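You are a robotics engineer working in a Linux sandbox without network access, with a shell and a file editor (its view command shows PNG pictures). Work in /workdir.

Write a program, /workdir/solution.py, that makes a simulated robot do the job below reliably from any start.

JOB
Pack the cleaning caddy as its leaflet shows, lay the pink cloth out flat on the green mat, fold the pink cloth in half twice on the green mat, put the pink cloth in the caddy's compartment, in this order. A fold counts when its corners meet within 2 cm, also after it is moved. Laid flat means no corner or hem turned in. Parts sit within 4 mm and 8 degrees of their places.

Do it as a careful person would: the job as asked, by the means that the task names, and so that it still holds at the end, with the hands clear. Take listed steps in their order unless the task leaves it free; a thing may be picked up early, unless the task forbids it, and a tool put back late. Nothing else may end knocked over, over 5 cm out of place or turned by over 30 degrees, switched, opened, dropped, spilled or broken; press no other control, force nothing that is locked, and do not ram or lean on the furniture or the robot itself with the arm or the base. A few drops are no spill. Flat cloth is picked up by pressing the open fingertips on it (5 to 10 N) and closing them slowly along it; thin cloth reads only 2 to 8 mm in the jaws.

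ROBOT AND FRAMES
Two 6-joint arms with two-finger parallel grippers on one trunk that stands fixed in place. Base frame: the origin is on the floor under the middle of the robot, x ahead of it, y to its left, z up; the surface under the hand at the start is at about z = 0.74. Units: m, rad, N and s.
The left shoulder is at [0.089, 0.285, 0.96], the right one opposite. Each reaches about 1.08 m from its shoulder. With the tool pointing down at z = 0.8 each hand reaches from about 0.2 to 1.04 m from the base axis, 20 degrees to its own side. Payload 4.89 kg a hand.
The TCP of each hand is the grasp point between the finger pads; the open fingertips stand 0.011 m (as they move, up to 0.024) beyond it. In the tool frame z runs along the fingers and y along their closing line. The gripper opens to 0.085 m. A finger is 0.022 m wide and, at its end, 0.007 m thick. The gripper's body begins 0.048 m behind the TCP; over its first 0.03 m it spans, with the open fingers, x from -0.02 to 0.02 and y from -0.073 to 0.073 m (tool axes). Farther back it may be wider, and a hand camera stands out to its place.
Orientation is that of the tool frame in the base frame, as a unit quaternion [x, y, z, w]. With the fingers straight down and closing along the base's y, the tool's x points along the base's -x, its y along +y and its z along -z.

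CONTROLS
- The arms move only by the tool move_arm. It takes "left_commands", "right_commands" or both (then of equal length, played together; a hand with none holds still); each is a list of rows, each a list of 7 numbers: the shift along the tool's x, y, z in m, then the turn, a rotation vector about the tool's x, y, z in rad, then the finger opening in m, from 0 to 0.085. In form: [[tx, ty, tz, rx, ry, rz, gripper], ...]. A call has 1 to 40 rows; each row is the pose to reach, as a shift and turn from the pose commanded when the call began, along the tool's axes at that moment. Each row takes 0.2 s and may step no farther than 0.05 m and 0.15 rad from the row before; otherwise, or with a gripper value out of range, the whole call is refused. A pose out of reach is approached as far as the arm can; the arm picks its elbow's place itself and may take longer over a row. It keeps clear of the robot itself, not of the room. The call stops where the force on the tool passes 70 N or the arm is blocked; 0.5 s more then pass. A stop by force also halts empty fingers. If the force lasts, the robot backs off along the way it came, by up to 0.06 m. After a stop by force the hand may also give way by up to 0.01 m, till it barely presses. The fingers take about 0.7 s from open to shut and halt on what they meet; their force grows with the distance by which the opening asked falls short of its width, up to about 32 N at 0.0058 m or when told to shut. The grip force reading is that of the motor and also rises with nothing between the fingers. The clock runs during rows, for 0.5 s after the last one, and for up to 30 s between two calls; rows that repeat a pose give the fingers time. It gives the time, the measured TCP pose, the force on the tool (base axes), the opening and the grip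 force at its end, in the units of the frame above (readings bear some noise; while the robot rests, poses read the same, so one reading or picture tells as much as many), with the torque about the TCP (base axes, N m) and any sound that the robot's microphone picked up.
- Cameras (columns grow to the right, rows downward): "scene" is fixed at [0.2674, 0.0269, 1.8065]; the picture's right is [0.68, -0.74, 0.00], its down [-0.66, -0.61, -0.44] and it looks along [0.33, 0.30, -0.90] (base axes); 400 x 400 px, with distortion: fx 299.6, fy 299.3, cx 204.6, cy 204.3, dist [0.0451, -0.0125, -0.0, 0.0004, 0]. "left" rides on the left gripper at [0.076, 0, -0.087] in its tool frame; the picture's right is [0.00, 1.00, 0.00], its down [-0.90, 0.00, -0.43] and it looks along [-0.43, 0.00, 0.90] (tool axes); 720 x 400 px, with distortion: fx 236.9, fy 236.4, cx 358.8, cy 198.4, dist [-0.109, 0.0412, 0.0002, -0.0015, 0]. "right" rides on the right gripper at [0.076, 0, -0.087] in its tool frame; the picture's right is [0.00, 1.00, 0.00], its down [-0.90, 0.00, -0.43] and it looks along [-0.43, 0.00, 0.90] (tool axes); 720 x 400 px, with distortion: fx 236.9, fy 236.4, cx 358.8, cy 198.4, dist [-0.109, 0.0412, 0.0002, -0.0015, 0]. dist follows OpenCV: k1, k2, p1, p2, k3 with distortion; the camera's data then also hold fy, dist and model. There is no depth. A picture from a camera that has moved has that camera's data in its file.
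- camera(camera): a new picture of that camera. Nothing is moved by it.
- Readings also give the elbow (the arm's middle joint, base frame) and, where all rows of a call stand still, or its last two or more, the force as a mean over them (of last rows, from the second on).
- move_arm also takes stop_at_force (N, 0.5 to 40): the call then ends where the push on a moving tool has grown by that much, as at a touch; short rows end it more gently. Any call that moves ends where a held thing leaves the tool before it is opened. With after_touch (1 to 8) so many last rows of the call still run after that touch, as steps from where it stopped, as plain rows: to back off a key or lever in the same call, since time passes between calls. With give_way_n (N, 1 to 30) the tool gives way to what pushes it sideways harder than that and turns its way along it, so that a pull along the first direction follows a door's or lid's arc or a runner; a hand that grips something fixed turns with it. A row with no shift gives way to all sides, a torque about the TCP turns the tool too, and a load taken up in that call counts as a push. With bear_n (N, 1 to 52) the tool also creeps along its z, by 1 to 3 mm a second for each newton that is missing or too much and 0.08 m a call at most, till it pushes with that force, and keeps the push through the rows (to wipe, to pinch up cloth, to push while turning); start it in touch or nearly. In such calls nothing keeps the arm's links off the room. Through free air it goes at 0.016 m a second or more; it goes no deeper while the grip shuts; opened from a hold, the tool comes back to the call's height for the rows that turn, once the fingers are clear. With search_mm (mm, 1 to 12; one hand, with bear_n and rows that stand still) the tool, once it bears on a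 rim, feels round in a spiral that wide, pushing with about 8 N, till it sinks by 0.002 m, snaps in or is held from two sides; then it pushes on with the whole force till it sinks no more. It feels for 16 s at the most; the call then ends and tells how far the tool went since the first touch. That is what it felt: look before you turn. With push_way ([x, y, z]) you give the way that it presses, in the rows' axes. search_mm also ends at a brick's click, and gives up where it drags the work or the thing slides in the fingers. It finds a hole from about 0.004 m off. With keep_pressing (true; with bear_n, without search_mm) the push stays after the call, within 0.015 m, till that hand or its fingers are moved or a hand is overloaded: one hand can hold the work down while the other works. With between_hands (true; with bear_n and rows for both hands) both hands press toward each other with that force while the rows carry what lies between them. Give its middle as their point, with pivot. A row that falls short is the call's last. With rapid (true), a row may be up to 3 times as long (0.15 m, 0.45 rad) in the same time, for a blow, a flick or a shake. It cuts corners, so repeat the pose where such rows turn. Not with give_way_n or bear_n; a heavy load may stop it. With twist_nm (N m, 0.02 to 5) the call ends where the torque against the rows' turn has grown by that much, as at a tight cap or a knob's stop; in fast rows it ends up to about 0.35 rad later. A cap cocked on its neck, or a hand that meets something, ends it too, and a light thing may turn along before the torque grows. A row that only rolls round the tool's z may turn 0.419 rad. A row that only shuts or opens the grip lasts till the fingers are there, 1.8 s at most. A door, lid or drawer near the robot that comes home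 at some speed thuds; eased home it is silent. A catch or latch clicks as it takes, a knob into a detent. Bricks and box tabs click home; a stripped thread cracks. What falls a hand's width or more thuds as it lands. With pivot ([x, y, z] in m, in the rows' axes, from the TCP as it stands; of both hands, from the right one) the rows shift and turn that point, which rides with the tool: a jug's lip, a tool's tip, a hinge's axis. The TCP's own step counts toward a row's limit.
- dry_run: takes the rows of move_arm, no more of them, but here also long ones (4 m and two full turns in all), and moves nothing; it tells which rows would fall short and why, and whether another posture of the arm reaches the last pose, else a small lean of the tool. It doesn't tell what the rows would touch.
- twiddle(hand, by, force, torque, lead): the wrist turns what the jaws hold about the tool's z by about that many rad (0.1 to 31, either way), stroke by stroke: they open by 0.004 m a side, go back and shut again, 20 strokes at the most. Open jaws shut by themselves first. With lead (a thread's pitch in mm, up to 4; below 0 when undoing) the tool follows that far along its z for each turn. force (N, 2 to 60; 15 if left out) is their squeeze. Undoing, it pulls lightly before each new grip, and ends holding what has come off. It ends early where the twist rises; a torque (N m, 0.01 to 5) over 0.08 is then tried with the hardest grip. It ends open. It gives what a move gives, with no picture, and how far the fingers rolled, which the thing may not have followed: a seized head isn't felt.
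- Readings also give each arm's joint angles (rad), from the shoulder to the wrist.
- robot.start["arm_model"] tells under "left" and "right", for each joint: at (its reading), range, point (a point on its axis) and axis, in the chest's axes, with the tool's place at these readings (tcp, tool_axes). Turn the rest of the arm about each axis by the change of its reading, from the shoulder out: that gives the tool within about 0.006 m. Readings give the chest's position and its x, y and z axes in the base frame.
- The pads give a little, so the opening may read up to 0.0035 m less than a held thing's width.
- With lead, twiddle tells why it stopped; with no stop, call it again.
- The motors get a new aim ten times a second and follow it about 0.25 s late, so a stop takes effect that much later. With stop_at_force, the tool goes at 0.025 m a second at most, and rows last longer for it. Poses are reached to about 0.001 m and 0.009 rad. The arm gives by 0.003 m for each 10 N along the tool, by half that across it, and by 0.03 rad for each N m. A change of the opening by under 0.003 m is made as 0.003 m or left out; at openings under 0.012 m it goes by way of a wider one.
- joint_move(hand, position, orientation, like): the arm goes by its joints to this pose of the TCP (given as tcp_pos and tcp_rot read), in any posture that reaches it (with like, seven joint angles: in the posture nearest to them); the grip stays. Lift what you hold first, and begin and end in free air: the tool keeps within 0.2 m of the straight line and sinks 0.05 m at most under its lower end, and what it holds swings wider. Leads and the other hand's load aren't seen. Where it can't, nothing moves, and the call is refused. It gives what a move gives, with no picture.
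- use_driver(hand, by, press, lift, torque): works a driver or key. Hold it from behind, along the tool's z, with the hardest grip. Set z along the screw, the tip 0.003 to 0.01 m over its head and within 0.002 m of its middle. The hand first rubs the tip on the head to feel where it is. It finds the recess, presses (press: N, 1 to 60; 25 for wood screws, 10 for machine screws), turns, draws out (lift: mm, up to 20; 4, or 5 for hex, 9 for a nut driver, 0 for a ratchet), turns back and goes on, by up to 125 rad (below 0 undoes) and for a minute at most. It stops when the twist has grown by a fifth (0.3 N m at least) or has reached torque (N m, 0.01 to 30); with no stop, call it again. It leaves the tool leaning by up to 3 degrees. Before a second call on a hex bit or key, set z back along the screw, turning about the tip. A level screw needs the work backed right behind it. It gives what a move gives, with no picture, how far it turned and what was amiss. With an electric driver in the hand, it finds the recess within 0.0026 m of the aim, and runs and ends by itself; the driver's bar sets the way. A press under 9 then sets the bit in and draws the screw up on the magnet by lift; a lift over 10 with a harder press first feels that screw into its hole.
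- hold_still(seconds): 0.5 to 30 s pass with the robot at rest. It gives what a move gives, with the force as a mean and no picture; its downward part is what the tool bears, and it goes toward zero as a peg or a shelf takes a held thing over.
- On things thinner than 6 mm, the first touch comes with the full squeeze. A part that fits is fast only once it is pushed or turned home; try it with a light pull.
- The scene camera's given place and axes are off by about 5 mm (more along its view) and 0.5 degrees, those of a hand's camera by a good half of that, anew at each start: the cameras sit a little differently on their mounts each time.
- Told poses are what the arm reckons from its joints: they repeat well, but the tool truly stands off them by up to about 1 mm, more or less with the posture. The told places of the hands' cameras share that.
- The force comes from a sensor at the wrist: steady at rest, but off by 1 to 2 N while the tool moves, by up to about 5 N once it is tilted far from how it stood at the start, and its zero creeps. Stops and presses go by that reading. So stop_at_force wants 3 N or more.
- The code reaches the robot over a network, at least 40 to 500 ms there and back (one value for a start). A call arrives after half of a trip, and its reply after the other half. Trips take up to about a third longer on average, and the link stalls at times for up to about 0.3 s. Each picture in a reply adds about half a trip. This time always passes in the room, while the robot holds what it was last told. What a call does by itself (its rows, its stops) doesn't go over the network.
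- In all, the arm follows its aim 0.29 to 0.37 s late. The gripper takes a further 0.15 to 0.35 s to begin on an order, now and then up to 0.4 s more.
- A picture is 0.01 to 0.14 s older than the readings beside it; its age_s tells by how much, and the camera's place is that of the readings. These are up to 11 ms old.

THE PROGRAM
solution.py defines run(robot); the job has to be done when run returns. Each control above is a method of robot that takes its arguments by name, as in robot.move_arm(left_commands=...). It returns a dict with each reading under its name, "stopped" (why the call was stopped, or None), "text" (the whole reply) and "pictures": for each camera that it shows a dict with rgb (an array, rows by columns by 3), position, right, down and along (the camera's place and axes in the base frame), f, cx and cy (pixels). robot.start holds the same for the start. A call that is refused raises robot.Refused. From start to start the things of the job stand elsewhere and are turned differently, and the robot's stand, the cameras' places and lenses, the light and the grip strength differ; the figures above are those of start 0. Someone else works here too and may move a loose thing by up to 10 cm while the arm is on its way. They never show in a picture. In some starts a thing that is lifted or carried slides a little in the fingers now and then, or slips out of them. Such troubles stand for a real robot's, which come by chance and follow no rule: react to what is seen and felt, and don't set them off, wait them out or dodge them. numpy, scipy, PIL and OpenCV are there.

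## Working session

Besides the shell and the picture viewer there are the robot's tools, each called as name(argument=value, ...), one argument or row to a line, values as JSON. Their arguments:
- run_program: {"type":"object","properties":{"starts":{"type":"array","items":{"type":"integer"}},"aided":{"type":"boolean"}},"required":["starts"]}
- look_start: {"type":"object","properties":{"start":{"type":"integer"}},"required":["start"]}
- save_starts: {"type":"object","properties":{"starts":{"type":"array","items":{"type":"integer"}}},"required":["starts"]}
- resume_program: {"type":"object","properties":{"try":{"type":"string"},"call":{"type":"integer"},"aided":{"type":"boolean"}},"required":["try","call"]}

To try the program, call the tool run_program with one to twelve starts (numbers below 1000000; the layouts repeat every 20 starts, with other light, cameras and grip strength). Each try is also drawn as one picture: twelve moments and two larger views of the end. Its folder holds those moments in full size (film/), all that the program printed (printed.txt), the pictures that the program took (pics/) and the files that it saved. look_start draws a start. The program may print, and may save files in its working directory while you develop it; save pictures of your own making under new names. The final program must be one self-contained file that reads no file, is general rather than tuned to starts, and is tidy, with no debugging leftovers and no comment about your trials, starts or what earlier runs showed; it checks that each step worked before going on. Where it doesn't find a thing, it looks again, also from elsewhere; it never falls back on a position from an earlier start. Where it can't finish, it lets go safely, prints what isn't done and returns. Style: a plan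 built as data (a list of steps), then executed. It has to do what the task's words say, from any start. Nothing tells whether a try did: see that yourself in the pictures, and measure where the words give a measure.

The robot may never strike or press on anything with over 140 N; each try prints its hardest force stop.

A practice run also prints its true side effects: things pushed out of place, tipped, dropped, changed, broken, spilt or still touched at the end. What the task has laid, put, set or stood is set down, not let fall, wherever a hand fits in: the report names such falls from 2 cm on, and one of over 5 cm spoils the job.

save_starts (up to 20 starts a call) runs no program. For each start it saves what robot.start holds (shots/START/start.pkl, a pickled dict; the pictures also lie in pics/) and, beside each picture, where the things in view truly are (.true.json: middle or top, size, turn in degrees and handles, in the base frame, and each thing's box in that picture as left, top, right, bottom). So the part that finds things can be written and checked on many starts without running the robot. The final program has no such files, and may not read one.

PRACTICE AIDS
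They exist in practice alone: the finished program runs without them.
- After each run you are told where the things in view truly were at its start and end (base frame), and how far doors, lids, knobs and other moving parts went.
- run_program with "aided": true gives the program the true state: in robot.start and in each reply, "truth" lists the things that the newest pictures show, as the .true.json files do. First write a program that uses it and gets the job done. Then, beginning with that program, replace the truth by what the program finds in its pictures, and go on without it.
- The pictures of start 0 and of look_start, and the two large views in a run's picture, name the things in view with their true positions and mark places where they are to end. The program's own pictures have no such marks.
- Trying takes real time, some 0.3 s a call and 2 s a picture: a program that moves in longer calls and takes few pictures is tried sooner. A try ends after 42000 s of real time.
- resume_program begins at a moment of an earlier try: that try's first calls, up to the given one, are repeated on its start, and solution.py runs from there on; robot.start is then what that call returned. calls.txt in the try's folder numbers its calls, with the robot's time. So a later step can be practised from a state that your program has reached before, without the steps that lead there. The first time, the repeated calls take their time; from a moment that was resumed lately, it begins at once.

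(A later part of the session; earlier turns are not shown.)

```bash
cd /workdir/runs; sed -n '/== pack the grease/,$p' 039_start417/log.txt | cut -c1-260 | head -150
```

```text
== pack the grease pot
#130 t=248.7 l[0.49, 0.4475, 0.8412] F[1.1, 0.4, 1.6] w0.0577  (6s)
#131 pic left
#132 t=249.9 l[0.4914, 0.4473, 0.825] F[0.8, 0.5, 1.2] w0.0577  (3s)
#133 t=251.8 l[0.4908, 0.448, 0.7964] F[1.1, 0.8, 1.2] w0.0577 stop_at_force=8  (6s)
#134 pic left
   between 0.87
#135 t=253.3 l[0.4908, 0.448, 0.7965] F[1.1, 0.4, 1.3] w0.0430  (4s)
#136 t=254.7 l[0.4902, 0.4472, 0.8466] F[1.1, 0.7, 0.0] w0.0430  (4s)
   TEST DROP grease pot
#137 t=256.6 l[0.5859, 0.5463, 0.9367] F[0.8, 0.4, 0.5] w0.0430  (7s)
#138 t=257.9 l[0.5858, 0.5463, 0.9366] F[0.7, 0.3, 0.5] w0.0577  heard: thud (4s)
#139 t=259.7 l[0.5863, 0.5465, 0.9563] F[1.3, 0.7, 0.3] w0.0577  (5s)
#140 t=261.4 l[0.5862, 0.5465, 0.9563] F[1.2, 1.0, 0.5] w0.0000  (4s)
TROUBLE the grease pot has slipped from the fingers
#141 t=262.7 l[0.5862, 0.5465, 0.9563] F[1.1, 0.5, 0.3] w0.0119  (3s)
#142 t=263.6 l[0.5862, 0.5465, 0.9563] F[1.1, 0.6, 0.2] w0.0119  (2s)
== pack the grease pot
#143 t=267.4 l[0.5073, 0.3483, 1.1005] F[0.4, 0.2, 0.2] w0.0851  (9s)
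#144 pic left
#145 t=268.9 l[0.5077, 0.3477, 1.1004] F[0.0, 0.0, 0.0] w0.0851  (3s)
#146 pic left
#147 t=271.7 l[0.6088, 0.462, 0.9003] F[-0.1, 0.1, 0.0] w0.0851  (6s)
#148 pic left
#149 t=276.5 l[0.6083, 0.5491, 0.8803] F[1.3, 2.2, 0.7] w0.0851  (11s)
#150 pic left
#151 t=283.4 l[0.5814, 0.3889, 0.9204] F[0.3, 0.2, 0.7] w0.0851  (16s)
#152 t=285.1 l[0.5792, 0.4904, 0.92] F[0.2, -0.4, 0.1] w0.0851  (4s)
#153 pic left
   fits [6600, 6598, 6600, 2904, 4685, 4486]
   agreements [0.84, 0.85, 0.86]
   FALLEN grease pot ([0.599, 0.5608, 0.7829], [0.85, -0.24, 0.47]) true {'centre': [0.6, 0.562, 0.782], 'size': [0.044, 0.044, 0.05], 'yaw': -79.0, 'tilt': 63, 'foot_top_z': [0.743, 0.821]}
   RETRIEVE rake
   RAKE 0.028 0.031 [-0.27 -0.96  0.  ]
#154 t=303.3 l[0.6077, 0.5748, 0.8616] F[1.4, 2.3, 0.4] w0.0000  (38s)
#155 t=304.6 l[0.6077, 0.5767, 0.8218] F[2.2, 9.1, 14.8] w0.0000  (5s)
#156 t=305.7 l[0.6073, 0.5764, 0.8206] F[1.4, 2.4, 0.5] w0.0000 stop_at_force=3 STOP stopped in row 3 (left hand): the force on the tool changed by as much as was asked; the commanded pose now lies on the row's line, as far along as th (5s)
#157 t=308.0 l[0.6035, 0.5574, 0.8255] F[1.3, 2.9, 2.0] w0.0000 stop_at_force=10 STOP stopped in row 9 (left hand): the force on the tool changed by as much as was asked; the commanded pose now lies on the row's line, as far along as th (11s)
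#158 t=309.4 l[0.6035, 0.5575, 0.8948] F[1.3, 2.4, 0.0] w0.0000  (5s)
#159 t=315.5 l[0.5198, 0.3727, 1.0999] F[-0.2, -0.3, 0.2] w0.0851  (13s)
#160 t=316.8 l[0.5086, 0.3482, 1.1] F[0.5, -0.2, -0.1] w0.0851  (3s)
#161 pic left
#162 t=318.5 l[0.5077, 0.3476, 1.1] F[0.3, -0.2, -0.1] w0.0851  (3s)
#163 pic left
#164 t=321.3 l[0.6072, 0.4549, 0.8996] F[-0.2, 0.2, 0.1] w0.0851  (6s)
#165 pic left
#166 t=326.1 l[0.6081, 0.5455, 0.8804] F[1.4, 2.2, 1.0] w0.0851  (11s)
#167 pic left
#168 t=332.9 l[0.579, 0.3847, 0.919] F[0.7, 0.1, -0.2] w0.0851  (17s)
#169 t=334.6 l[0.5771, 0.485, 0.9196] F[0.6, -0.2, 0.2] w0.0851  (4s)
#170 pic left
   fits [5513, 5739, 5741, 3369, 6996, 4373]
   agreements [0.86, 0.88, 0.87]
   FALLEN grease pot ([0.5981, 0.5556, 0.7825], [0.77, -0.25, 0.58]) true {'centre': [0.599, 0.557, 0.781], 'size': [0.044, 0.044, 0.05], 'yaw': -90.0, 'tilt': 55, 'foot_top_z': [0.743, 0.82]}
   RETRIEVE rake
   RAKE 0.028 0.031 [-0.31 -0.95  0.  ]
#171 t=354.4 l[0.6083, 0.5692, 0.8609] F[0.8, 2.4, 0.9] w0.0000  (50s)
#172 t=355.7 l[0.6093, 0.5708, 0.8233] F[3.6, 9.5, 18.5] w0.0000  (6s)
#173 t=356.8 l[0.6089, 0.5703, 0.8217] F[1.0, 2.4, -0.2] w0.0000 stop_at_force=3 STOP stopped in row 3 (left hand): the force on the tool changed by as much as was asked; the commanded pose now lies on the row's line, as far along as th (6s)
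#174 t=359.1 l[0.6035, 0.5524, 0.8257] F[1.0, 3.4, 2.9] w0.0000 stop_at_force=10 STOP stopped in row 9 (left hand): the force on the tool changed by as much as was asked; the commanded pose now lies on the row's line, as far along as th (12s)
#175 t=360.4 l[0.6032, 0.5528, 0.8952] F[1.2, 2.8, -0.1] w0.0000  (6s)
#176 t=366.8 l[0.5162, 0.3644, 1.1001] F[0.2, -0.1, 0.3] w0.0851  (18s)
#177 t=367.9 l[0.5084, 0.3478, 1.1001] F[0.1, -0.1, 0.0] w0.0851  (3s)
#178 pic left
#179 t=369.5 l[0.5083, 0.3482, 1.1002] F[0.3, 0.2, 0.0] w0.0851  (5s)
#180 pic left
#181 t=372.2 l[0.6062, 0.4477, 0.8991] F[0.1, 0.1, 0.0] w0.0851  (8s)
#182 pic left
#183 t=377.0 l[0.6063, 0.5385, 0.8797] F[1.2, 1.8, 1.1] w0.0851  (13s)
#184 pic left
#185 t=383.9 l[0.5785, 0.3784, 0.9204] F[0.1, 0.7, 0.2] w0.0851  (20s)
#186 t=385.8 l[0.577, 0.4787, 0.9203] F[0.3, 0.0, 0.0] w0.0851  (5s)
#187 pic left
   fits [5831, 5832, 5833, 3737, 4384, 4379]
   agreements [0.74, 0.66, 0.71]
   FALLEN grease pot ([0.5971, 0.5449, 0.7912], [-0.88, 0.32, 0.34]) true {'centre': [0.598, 0.552, 0.782], 'size': [0.044, 0.044, 0.05], 'yaw': -114.0, 'tilt': 61, 'foot_top_z': [0.743, 0.821]}
   RETRIEVE rake
   RAKE 0.03 0.031 [-0.34 -0.94  0.  ]
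#188 t=404.1 l[0.6077, 0.5639, 0.8736] F[1.1, 2.1, 1.1] w0.0000  (56s)
#189 t=405.4 l[0.6073, 0.5648, 0.829] F[0.7, 1.6, 0.7] w0.0000  (7s)
#190 t=406.8 l[0.6076, 0.565, 0.823] F[0.7, 1.8, 1.1] w0.0000 stop_at_force=3 STOP stopped in row 4 (left hand): the force on the tool changed by as much as was asked; the commanded pose now lies on the row's line, as far along as th (7s)
#191 t=409.5 l[0.6005, 0.5442, 0.8273] F[0.8, 1.6, 1.5] w0.0000 stop_at_force=10 STOP stopped in row 10 (left hand): the force on the tool changed by as much as was asked; the commanded pose now lies on the row's line, as far along as t (17s)
#192 t=410.8 l[0.6002, 0.5444, 0.8968] F[0.4, 1.6, -0.1] w0.0000  (7s)
#193 t=416.8 l[0.5164, 0.3649, 1.1001] F[0.3, -0.4, -0.1] w0.0851  (21s)
#194 t=417.9 l[0.509, 0.3486, 1.1004] F[0.3, 0.2, 0.1] w0.0851  (4s)
#195 pic left
#196 t=419.4 l[0.5077, 0.3472, 1.1001] F[0.2, 0.0, 0.2] w0.0851  (5s)
#197 pic left
#198 t=422.3 l[0.6012, 0.4471, 0.8997] F[0.1, 0.3, 0.8] w0.0851  (10s)
#199 pic left
#200 t=427.0 l[0.6026, 0.5351, 0.8804] F[1.0, 1.9, 1.0] w0.0851  (15s)
#201 pic left
#202 t=433.8 l[0.5743, 0.3754, 0.9196] F[0.3, 0.1, 0.4] w0.0851  (20s)
#203 t=435.5 l[0.5726, 0.4766, 0.9195] F[0.1, 0.2, 0.0] w0.0851  (6s)
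#204 pic left
   fits [5907, 5905, 5908, 4059, 7252, 7252]
   agreements [0.88, 0.87, 0.88]
   FALLEN grease pot ([0.5922, 0.5493, 0.7836], [0.4, -0.75, 0.52]) true {'centre': [0.594, 0.551, 0.782], 'size': [0.044, 0.044, 0.05], 'yaw': -142.0, 'tilt': 59, 'foot_top_z': [0.744, 0.819]}
   RETRIEVE rake
   RAKE 0.028 0.031 [-0.88 -0.47  0.  ]
#205 t=449.6 l[0.6195, 0.5475, 0.8621] F[1.1, 2.5, 1.2] w0.0000  (44s)
#206 t=450.9 l[0.6194, 0.5488, 0.8178] F[1.0, 2.4, 1.5] w0.0000  (8s)
#207 t=452.1 l[0.6205, 0.5482, 0.8156] F[1.4, 2.6, 0.3] w0.0000 stop_at_force=3 STOP stopped in row 3 (left hand): the force on the tool changed by as much as was asked; the commanded pose now lies on the row's line, as far along as th (8s)
#208 t=456.3 l[0.5775, 0.5255, 0.8163] F[4.9, 2.9, 4.1] w0.0000 stop_at_force=10  (24s)
#209 t=457.6 l[0.5772, 0.5257, 0.8853] F[1.1, 2.2, 0.3] w0.0000  (6s)
#210 t=461.3 l[0.5082, 0.3479, 1.1] F[0.0, -0.2, -0.1] w0.0851  (10s)
#211 pic left
#212 t=462.9 l[0.5083, 0.348, 1.1] F[0.1, 0.4, 0.4] w0.0851  (3s)
#213 pic left
#214 t=465.5 l[0.5544, 0.4271, 0.9001] F[0.0, 0.2, 0.6] w0.0851  (7s)
#215 pic left
#216 t=469.8 l[0.5562, 0.5164, 0.8801] F[1.5, 1.9, 1.2] w0.0851  (16s)
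#217 pic left
#218 t=476.2 l[0.5287, 0.4364, 0.92] F[0.4, 0.2, 0.2] w0.0851  (23s)
#219 t=477.6 l[0.5266, 0.4562, 0.92] F[-0.1, 0.1, 0.5] w0.0851  (5s)
#220 pic left
   fits [6733, 6740, 6746, 5552, 5585, 5594]
   agreements [0.92, 0.89, 0.91]
   FALLEN grease pot ([0.5506, 0.5336, 0.7824], [-0.14, -0.72, 0.68]) true {'centre': [0.552, 0.535, 0.781], 'size': [0.044, 0.044, 0.05], 'yaw': -173.0, 'tilt': 46, 'foot_top_z': [0.742, 0.82]}
   RETRIEVE direct
#221 t=498.3 l[0.5425, 0.4303, 0.9201] F[0.8, 3.6, 0.4] w0.0584  (41s)
   TEXT left hand out of reach, approached as far as the arm can: row 5 (row 5: the arm would meet the robot's body; short by 0.001 m and 0.087 rad)
#222 t=500.0 l[0.5455, 0.4301, 0.9203] F[1.5, 2.2, 1.1] w0.0584  (3s)
TROUBLE a hand has fallen short of its place
#223 t=501.4 l[0.545, 0.4305, 0.9202] F[1.6, 2.0, 1.1] w0.0703  (2s)
#224 t=502.3 l[0.5451, 0.4304, 0.9498] F[1.4, 1.7, 0.8] w0.0703  (2s)
== pack the grease pot
#225 t=503.6 l[0.5459, 0.4317, 1.017] F[1.3, 2.0, 0.3] w0.0851 STOP stopped in row 4 (left hand): the arm was blocked (arm near the robot's body); the commanded pose is now the measured one (2s)
TROUBLE GIVEN UP stopped in row 4 (left hand): the arm was blocked (arm near the robot's body); the commanded pose is now the measured one
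#226 t=505.6 l[0.5195, 0.4478, 0.8881] F[31.0, 11.0, -18.9] w0.0808 STOP stopped in row 1 (left hand): the force on the tool passed its limit at 193 N (the readings are from after the stop); the commanded pose is now the me (4s)
   TEXT left hand out of reach, approached as far as the arm can: row 1 (row 1: joint 5 at its end (1 is at the shoulder); short by 0.031 m and 0.0 rad)
#227 t=507.2 l[0.507, 0.4378, 0.8798] F[17.8, 2.9, -9.1] w0.0851  (3s)
== pack the solder tube
TROUBLE no clear way for the left hand
#228 t=509.6 l[0.507, 0.4377, 0.8797] F[17.5, 2.7, -9.0] w0.0851  (4s)
   TEXT left hand out of reach, approached as far as the arm can: row 1 (row 1: joint 5 at its end (1 is at the shoulder); short by 0.035 m and 0.0 rad)
#229 t=510.5 l[0.4983, 0.429, 0.8596] F[3.8, 11.1, -36.2] w0.0836  (2s)
== pack the solder tube
TROUBLE the caddy is not to be seen
#230 t=513.0 l[0.4977, 0.43, 0.859] F[4.4, 11.8, -37.2] w0.0833  (4s)
   TEXT left hand out of reach, approached as far as the arm can: row 1 (row 1: joint 5 at its end (1 is at the shoulder); short by 0.03 m and 0.0 rad)
#231 t=514.0 l[0.507, 0.4386, 0.8793] F[17.9, 2.6, -9.5] w0.0851  (2s)
== pack the solder tube
TROUBLE GIVEN UP the caddy is not to be seen
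#232 t=516.3 l[0.5071, 0.4386, 0.8795] F[18.8, 2.8, -9.9] w0.0851  (4s)
   TEXT left hand out of reach, approached as far as the arm can: row 1 (row 1: joint 5 at its end (1 is at the shoulder); short by 0.035 m and 0.0 rad)
#233 t=517.2 l[0.4979, 0.4293, 0.8584] F[4.0, 11.4, -37.8] w0.0833  (2s)
== find room for the cloth
   part [0.0, -0.001, -0.002, -0.003, -0.004]
   TEXT left hand out of reach, approached as far as the arm can: row 1 (row 1: joint 5 at its end (1 is at the shoulder); short by 0.012 m and 0.0 rad)
```

```bash
cd /workdir/runs; for s in 416 425 429; do echo == $s; grep -B7 'TROUBLE a hand has fallen' 039_start$s/log.txt | cut -c1-330; done; grep -h TEXT 039_start4*/log.txt | sed -E 's/[0-9.]+/N/g' | cut -c1-170 | sort | uniq -c | sort -rn | head -20; grep -n dry_run ../dev/*.py | head
```

```text
== 416
#174 t=390.2 l[0.7729, 0.1067, 0.7651] F[-5.4, 0.3, 6.8] M[-0.08, 0.12, 0.03] w0.0000 r[0.5415, 0.0783, 0.7656] F[4.0, 1.0, 4.5] M[0.0, 0.06, -0.02] w0.0000 bear_n=4  (22s)
#175 t=391.5 l[0.774, 0.1075, 0.7816] F[0.8, 0.3, -1.0] w0.0000 r[0.5405, 0.078, 0.7837] F[0.2, -0.4, 0.0] w0.0000  (13s)
   TRUE stroked [[0.523, -0.061, 0.746], [0.813, -0.035, 0.745], [0.794, 0.257, 0.742], [0.503, 0.217, 0.741]] 01 291 23 294 03 279 12 293 02 418 13 400 open 0.96
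   stroke lack 0.023 gap 0.000 [[0.787, 0.224], [0.519, 0.187]]
   part [0.0, -0.001, -0.002, -0.003, -0.004]
   TEXT left hand out of reach, approached as far as the arm can: row 5 (row 5: the arm would meet the other arm; short by 0.012 m and 0.0 rad) / right hand out of reach, approached as far as the arm can: row 5 (row 5: the arm would meet the other arm; short by 0.01 m and 0.0 rad)
#176 t=393.8 l[0.724, 0.2095, 0.8654] F[0.9, 0.5, -0.2] w0.0000 r[0.527, 0.1835, 0.8647] F[0.5, -0.3, 0.3] w0.0000  (13s)
TROUBLE a hand has fallen short of its place
== 425
   corner depths [ 7.4  4.9  1.7 -3.5]
   MOVE stroke 2
   stroke lack 0.010 gap -1.000 [[0.861, 0.257], [0.902, -0.024]]
   stroke lack 0.027 gap -0.001 [[0.904, 0.12], [0.638, 0.097]]
   part [-0.001, -0.002, -0.007, -0.004, -0.005]
   TEXT right hand out of reach, approached as far as the arm can: row 12 (row 12: the arm would meet the other arm; short by 0.025 m and 0.0 rad)
#269 t=660.0 l[0.8526, 0.1171, 0.8346] F[0.5, -0.2, 0.0] w0.0000 r[0.6482, 0.0998, 0.8577] F[1.4, -0.2, -1.5] w0.0000  (8s)
TROUBLE a hand has fallen short of its place
== 429
#224 t=512.5 l[0.5023, 0.1071, 0.783] F[-0.3, -0.2, -1.3] w0.0000 r[0.7361, 0.1233, 0.7823] F[-0.4, -0.3, -0.2] w0.0000  (11s)
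   TRUE stroked [[0.495, -0.036, 0.741], [0.77, 0.005, 0.758], [0.763, 0.269, 0.752], [0.479, 0.253, 0.741]] 01 279 23 285 03 289 12 264 02 406 13 383 open 0.96
   stroke lack 0.026 gap -0.111 [[0.749, 0.225], [0.48, 0.217]]
   stroke lack 0.023 gap 0.002 [[0.766, 0.027], [0.497, -0.009]]
   part [0.002]
   TEXT left hand out of reach, approached as far as the arm can: row 5 (row 5: the arm would meet the other arm; short by 0.003 m and 0.0 rad)
#225 t=515.3 l[0.5044, -0.0016, 0.8644] F[0.4, -0.3, -0.1] w0.0000 r[0.6981, 0.0228, 0.8642] F[-0.1, -0.1, 0.1] w0.0000  (7s)
TROUBLE a hand has fallen short of its place
      6    TEXT left hand out of reach, approached as far as the arm can: row N (row N: joint N at its end (N is at the shoulder); short by N m and N rad)
      1    TEXT right hand out of reach, approached as far as the arm can: row N (row N: the arm would meet the other arm; short by N m and N rad)
      1    TEXT left hand out of reach, approached as far as the arm can: row N (row N: the arm would meet the robot's body; short by N m and N rad)
      1    TEXT left hand out of reach, approached as far as the arm can: row N (row N: the arm would meet the other arm; short by N m and N rad) / right hand out of reach, appro
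      1    TEXT left hand out of reach, approached as far as the arm can: row N (row N: the arm would meet the other arm; short by N m and N rad)
```

```bash
cd /workdir/runs; sed -n '/== pack the grease/,/== pack the solder/p' 039_start420/log.txt | grep -vE 'pic left' | cut -c1-230 | grep -E 'TROUBLE|FALLEN|RETR|RAKE|TEXT|STOP|DROP|between' | head -50; head -c 600 039_start420/calls.txt; ls 039_start420
```

```text
   between 0.96
   TEST DROP grease pot
TROUBLE the grease pot has slipped from the fingers
   FALLEN grease pot ([0.6411, 0.5707, 0.7823], [0.01, 0.94, 0.33]) true {'centre': [0.644, 0.574, 0.782], 'size': [0.044, 0.044, 0.05], 'yaw': 169.0, 'tilt': 58, 'foot_top_z': [0.744, 0.819]}
   RETRIEVE rake
   RAKE 0.028 0.031 [-1.    0.01  0.  ]
#100 t=214.2 l[0.6613, 0.5592, 0.814] F[0.8, -0.8, 1.3] w0.0000 stop_at_force=3 STOP stopped in row 3 (left hand): the force on the tool changed by as much as was asked; the commanded pose now lies on the row's line, as far along 
   FALLEN grease pot ([0.5983, 0.5747, 0.7813], [-0.12, 0.85, 0.52]) true {'centre': [0.599, 0.574, 0.782], 'size': [0.044, 0.044, 0.05], 'yaw': 175.0, 'tilt': 58, 'foot_top_z': [0.744, 0.82]}
   RETRIEVE rake
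   RAKE 0.028 0.031 [-0.99 -0.14  0.  ]
#115 t=258.3 l[0.6183, 0.5681, 0.8189] F[2.0, -1.1, 2.7] w0.0000 stop_at_force=3 STOP stopped in row 3 (left hand): the force on the tool changed by as much as was asked; the commanded pose now lies on the row's line, as far along
#116 t=261.6 l[0.5879, 0.5628, 0.8215] F[2.9, -1.5, 5.0] w0.0000 stop_at_force=10 STOP stopped in row 13 (left hand): the force on the tool changed by as much as was asked; the commanded pose now lies on the row's line, as far alo
   FALLEN grease pot ([0.5785, 0.5669, 0.7823], [-0.36, 0.45, 0.82]) true {'centre': [0.579, 0.568, 0.782], 'size': [0.044, 0.044, 0.05], 'yaw': -171.0, 'tilt': 59, 'foot_top_z': [0.743, 0.82]}
   RETRIEVE rake
   RAKE 0.028 0.031 [-0.77 -0.63  0.  ]
#130 t=294.8 l[0.6024, 0.5709, 0.8144] F[1.9, -0.6, 0.3] w0.0000 stop_at_force=3 STOP stopped in row 3 (left hand): the force on the tool changed by as much as was asked; the commanded pose now lies on the row's line, as far along
#131 t=296.9 l[0.5937, 0.5637, 0.8171] F[2.8, 0.1, 2.2] w0.0000 stop_at_force=10 STOP stopped in row 7 (left hand): the force on the tool changed by as much as was asked; the commanded pose now lies on the row's line, as far along
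   FALLEN grease pot ([0.5715, 0.5649, 0.7822], [-0.56, 0.59, 0.58]) true {'centre': [0.573, 0.565, 0.782], 'size': [0.044, 0.044, 0.05], 'yaw': -161.0, 'tilt': 53, 'foot_top_z': [0.742, 0.821]}
   RETRIEVE rake
   RAKE 0.028 0.031 [-0.73 -0.69  0.  ]
#147 t=351.7 l[0.5944, 0.5705, 0.8149] F[1.4, -1.2, -0.5] w0.0000 stop_at_force=3 STOP stopped in row 3 (left hand): the force on the tool changed by as much as was asked; the commanded pose now lies on the row's line, as far alon
#148 t=353.3 l[0.5904, 0.5675, 0.8167] F[2.3, 0.5, 1.2] w0.0000 stop_at_force=10 STOP stopped in row 5 (left hand): the force on the tool changed by as much as was asked; the commanded pose now lies on the row's line, as far along
   FALLEN grease pot ([0.5695, 0.5634, 0.7826], [-0.69, 0.45, 0.57]) true {'centre': [0.571, 0.563, 0.782], 'size': [0.044, 0.044, 0.05], 'yaw': -159.0, 'tilt': 55, 'foot_top_z': [0.743, 0.821]}
   RETRIEVE rake
   RAKE 0.028 0.031 [-0.55 -0.84  0.  ]
#164 t=403.5 l[0.587, 0.5733, 0.8145] F[1.0, -0.9, -0.4] w0.0000 stop_at_force=3 STOP stopped in row 3 (left hand): the force on the tool changed by as much as was asked; the commanded pose now lies on the row's line, as far along
#165 t=405.2 l[0.5831, 0.568, 0.8159] F[2.3, -0.1, 1.9] w0.0000 stop_at_force=10 STOP stopped in row 5 (left hand): the force on the tool changed by as much as was asked; the commanded pose now lies on the row's line, as far along
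   FALLEN grease pot ([0.5703, 0.559, 0.7826], [-0.78, 0.2, 0.59]) true {'centre': [0.571, 0.559, 0.781], 'size': [0.044, 0.044, 0.05], 'yaw': -153.0, 'tilt': 53, 'foot_top_z': [0.743, 0.82]}
   RETRIEVE rake
   RAKE 0.028 0.031 [-0.25 -0.97  0.  ]
#181 t=457.2 l[0.5787, 0.5733, 0.818] F[1.8, -0.7, -0.4] w0.0000 stop_at_force=3 STOP stopped in row 3 (left hand): the force on the tool changed by as much as was asked; the commanded pose now lies on the row's line, as far along
#182 t=459.0 l[0.5762, 0.5638, 0.8195] F[1.6, -0.8, 0.2] w0.0000 stop_at_force=10 STOP stopped in row 6 (left hand): the force on the tool changed by as much as was asked; the commanded pose now lies on the row's line, as far alon
TROUBLE the grease pot cannot be gripped for its well
   FALLEN grease pot ([0.5614, 0.5539, 0.7865], [0.26, -0.56, 0.78]) true {'centre': [0.57, 0.554, 0.782], 'size': [0.044, 0.044, 0.05], 'yaw': -146.0, 'tilt': 55, 'foot_top_z': [0.745, 0.819]}
   RETRIEVE direct
   between 0.56
#202 t=512.6 l[0.5683, 0.5364, 0.8575] F[0.4, -0.7, -0.5] w0.0367 STOP stopped in row 2 (left hand): the held thing left the tool; the commanded pose is now the measured one (5s)
#206 t=523.2 l[0.5767, 0.5536, 0.8299] F[-0.3, -0.5, 0.6] w0.0372 stop_at_force=8 STOP stopped in row 5 (left hand): the force on the tool changed by as much as was asked; the commanded pose now lies on the row's line, as far alon
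#209 t=527.2 l[0.5761, 0.5547, 0.8284] F[-0.5, -1.1, 0.9] w0.0372 stop_at_force=8 STOP stopped in row 5 (left hand): the force on the tool changed by as much as was asked; the commanded pose now lies on the row's line, as far alon
#212 t=531.1 l[0.5751, 0.5548, 0.8274] F[-0.8, -0.4, 1.0] w0.0372 stop_at_force=8 STOP stopped in row 5 (left hand): the force on the tool changed by as much as was asked; the commanded pose now lies on the row's line, as far alon
#215 t=538.8 l[0.5706, 0.5548, 0.8221] F[-3.7, -1.7, 7.4] M[0.0, 0.14, 0.01] w0.0328 bear_n=12 search_mm=9 STOP stopped in row 3 (left hand): it sank and bears again, or is held from two sides; the commanded pose is now the measur
#219 t=550.9 l[0.5705, 0.5365, 0.8179] F[1.0, 0.0, 0.0] w0.0372 stop_at_force=4 STOP stopped in row 9 (left hand): the force on the tool changed by as much as was asked; the commanded pose now lies on the row's line, as far along 
TROUBLE GIVEN UP the grease pot does not go into its well
1 2.4 s move_arm
2 2.5 s camera
3 5.3 s move_arm
4 5.4 s camera
5 8.6 s move_arm
6 8.8 s camera
7 12.9 s move_arm
8 13.0 s camera
9 16.1 s move_arm
10 16.2 s camera
11 21.2 s move_arm
12 23.8 s move_arm
13 23.9 s camera
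14 30.7 s move_arm
15 32.9 s move_arm
16 33.0 s camera
17 34.3 s move_arm
18 38.1 s move_arm
19 38.2 s camera
20 40.7 s move_arm
21 41.9 s move_arm
22 45.6 s move_arm
23 45.7 s camera
24 47.8 s move_arm
25 51.0 s move_arm
26 53.3 s move_arm
27 54.9 s move_arm
28 55.0 s camera
29 61.8 s move_arm
30 62.8 s move_arm
31 62.9 s camera
32 64.4 s move_arm
33 68.0 s move_arm
34 68.1 s calls.txt
cloth.pkl
film
film.pkl
film.png
log.txt
pics
printed.txt
snap_01.jpg
snap_02.jpg
snap_03.jpg
snap_04.jpg
snap_05.jpg
snap_06.jpg
snap_07.jpg
snap_08.jpg
snap_09.jpg
snap_10.jpg
snap_11.jpg
snap_12.jpg
snap_13.jpg
snap_14.jpg
snap_15.jpg
snap_16.jpg
snap_17.jpg
snap_18.jpg
solution.py
```

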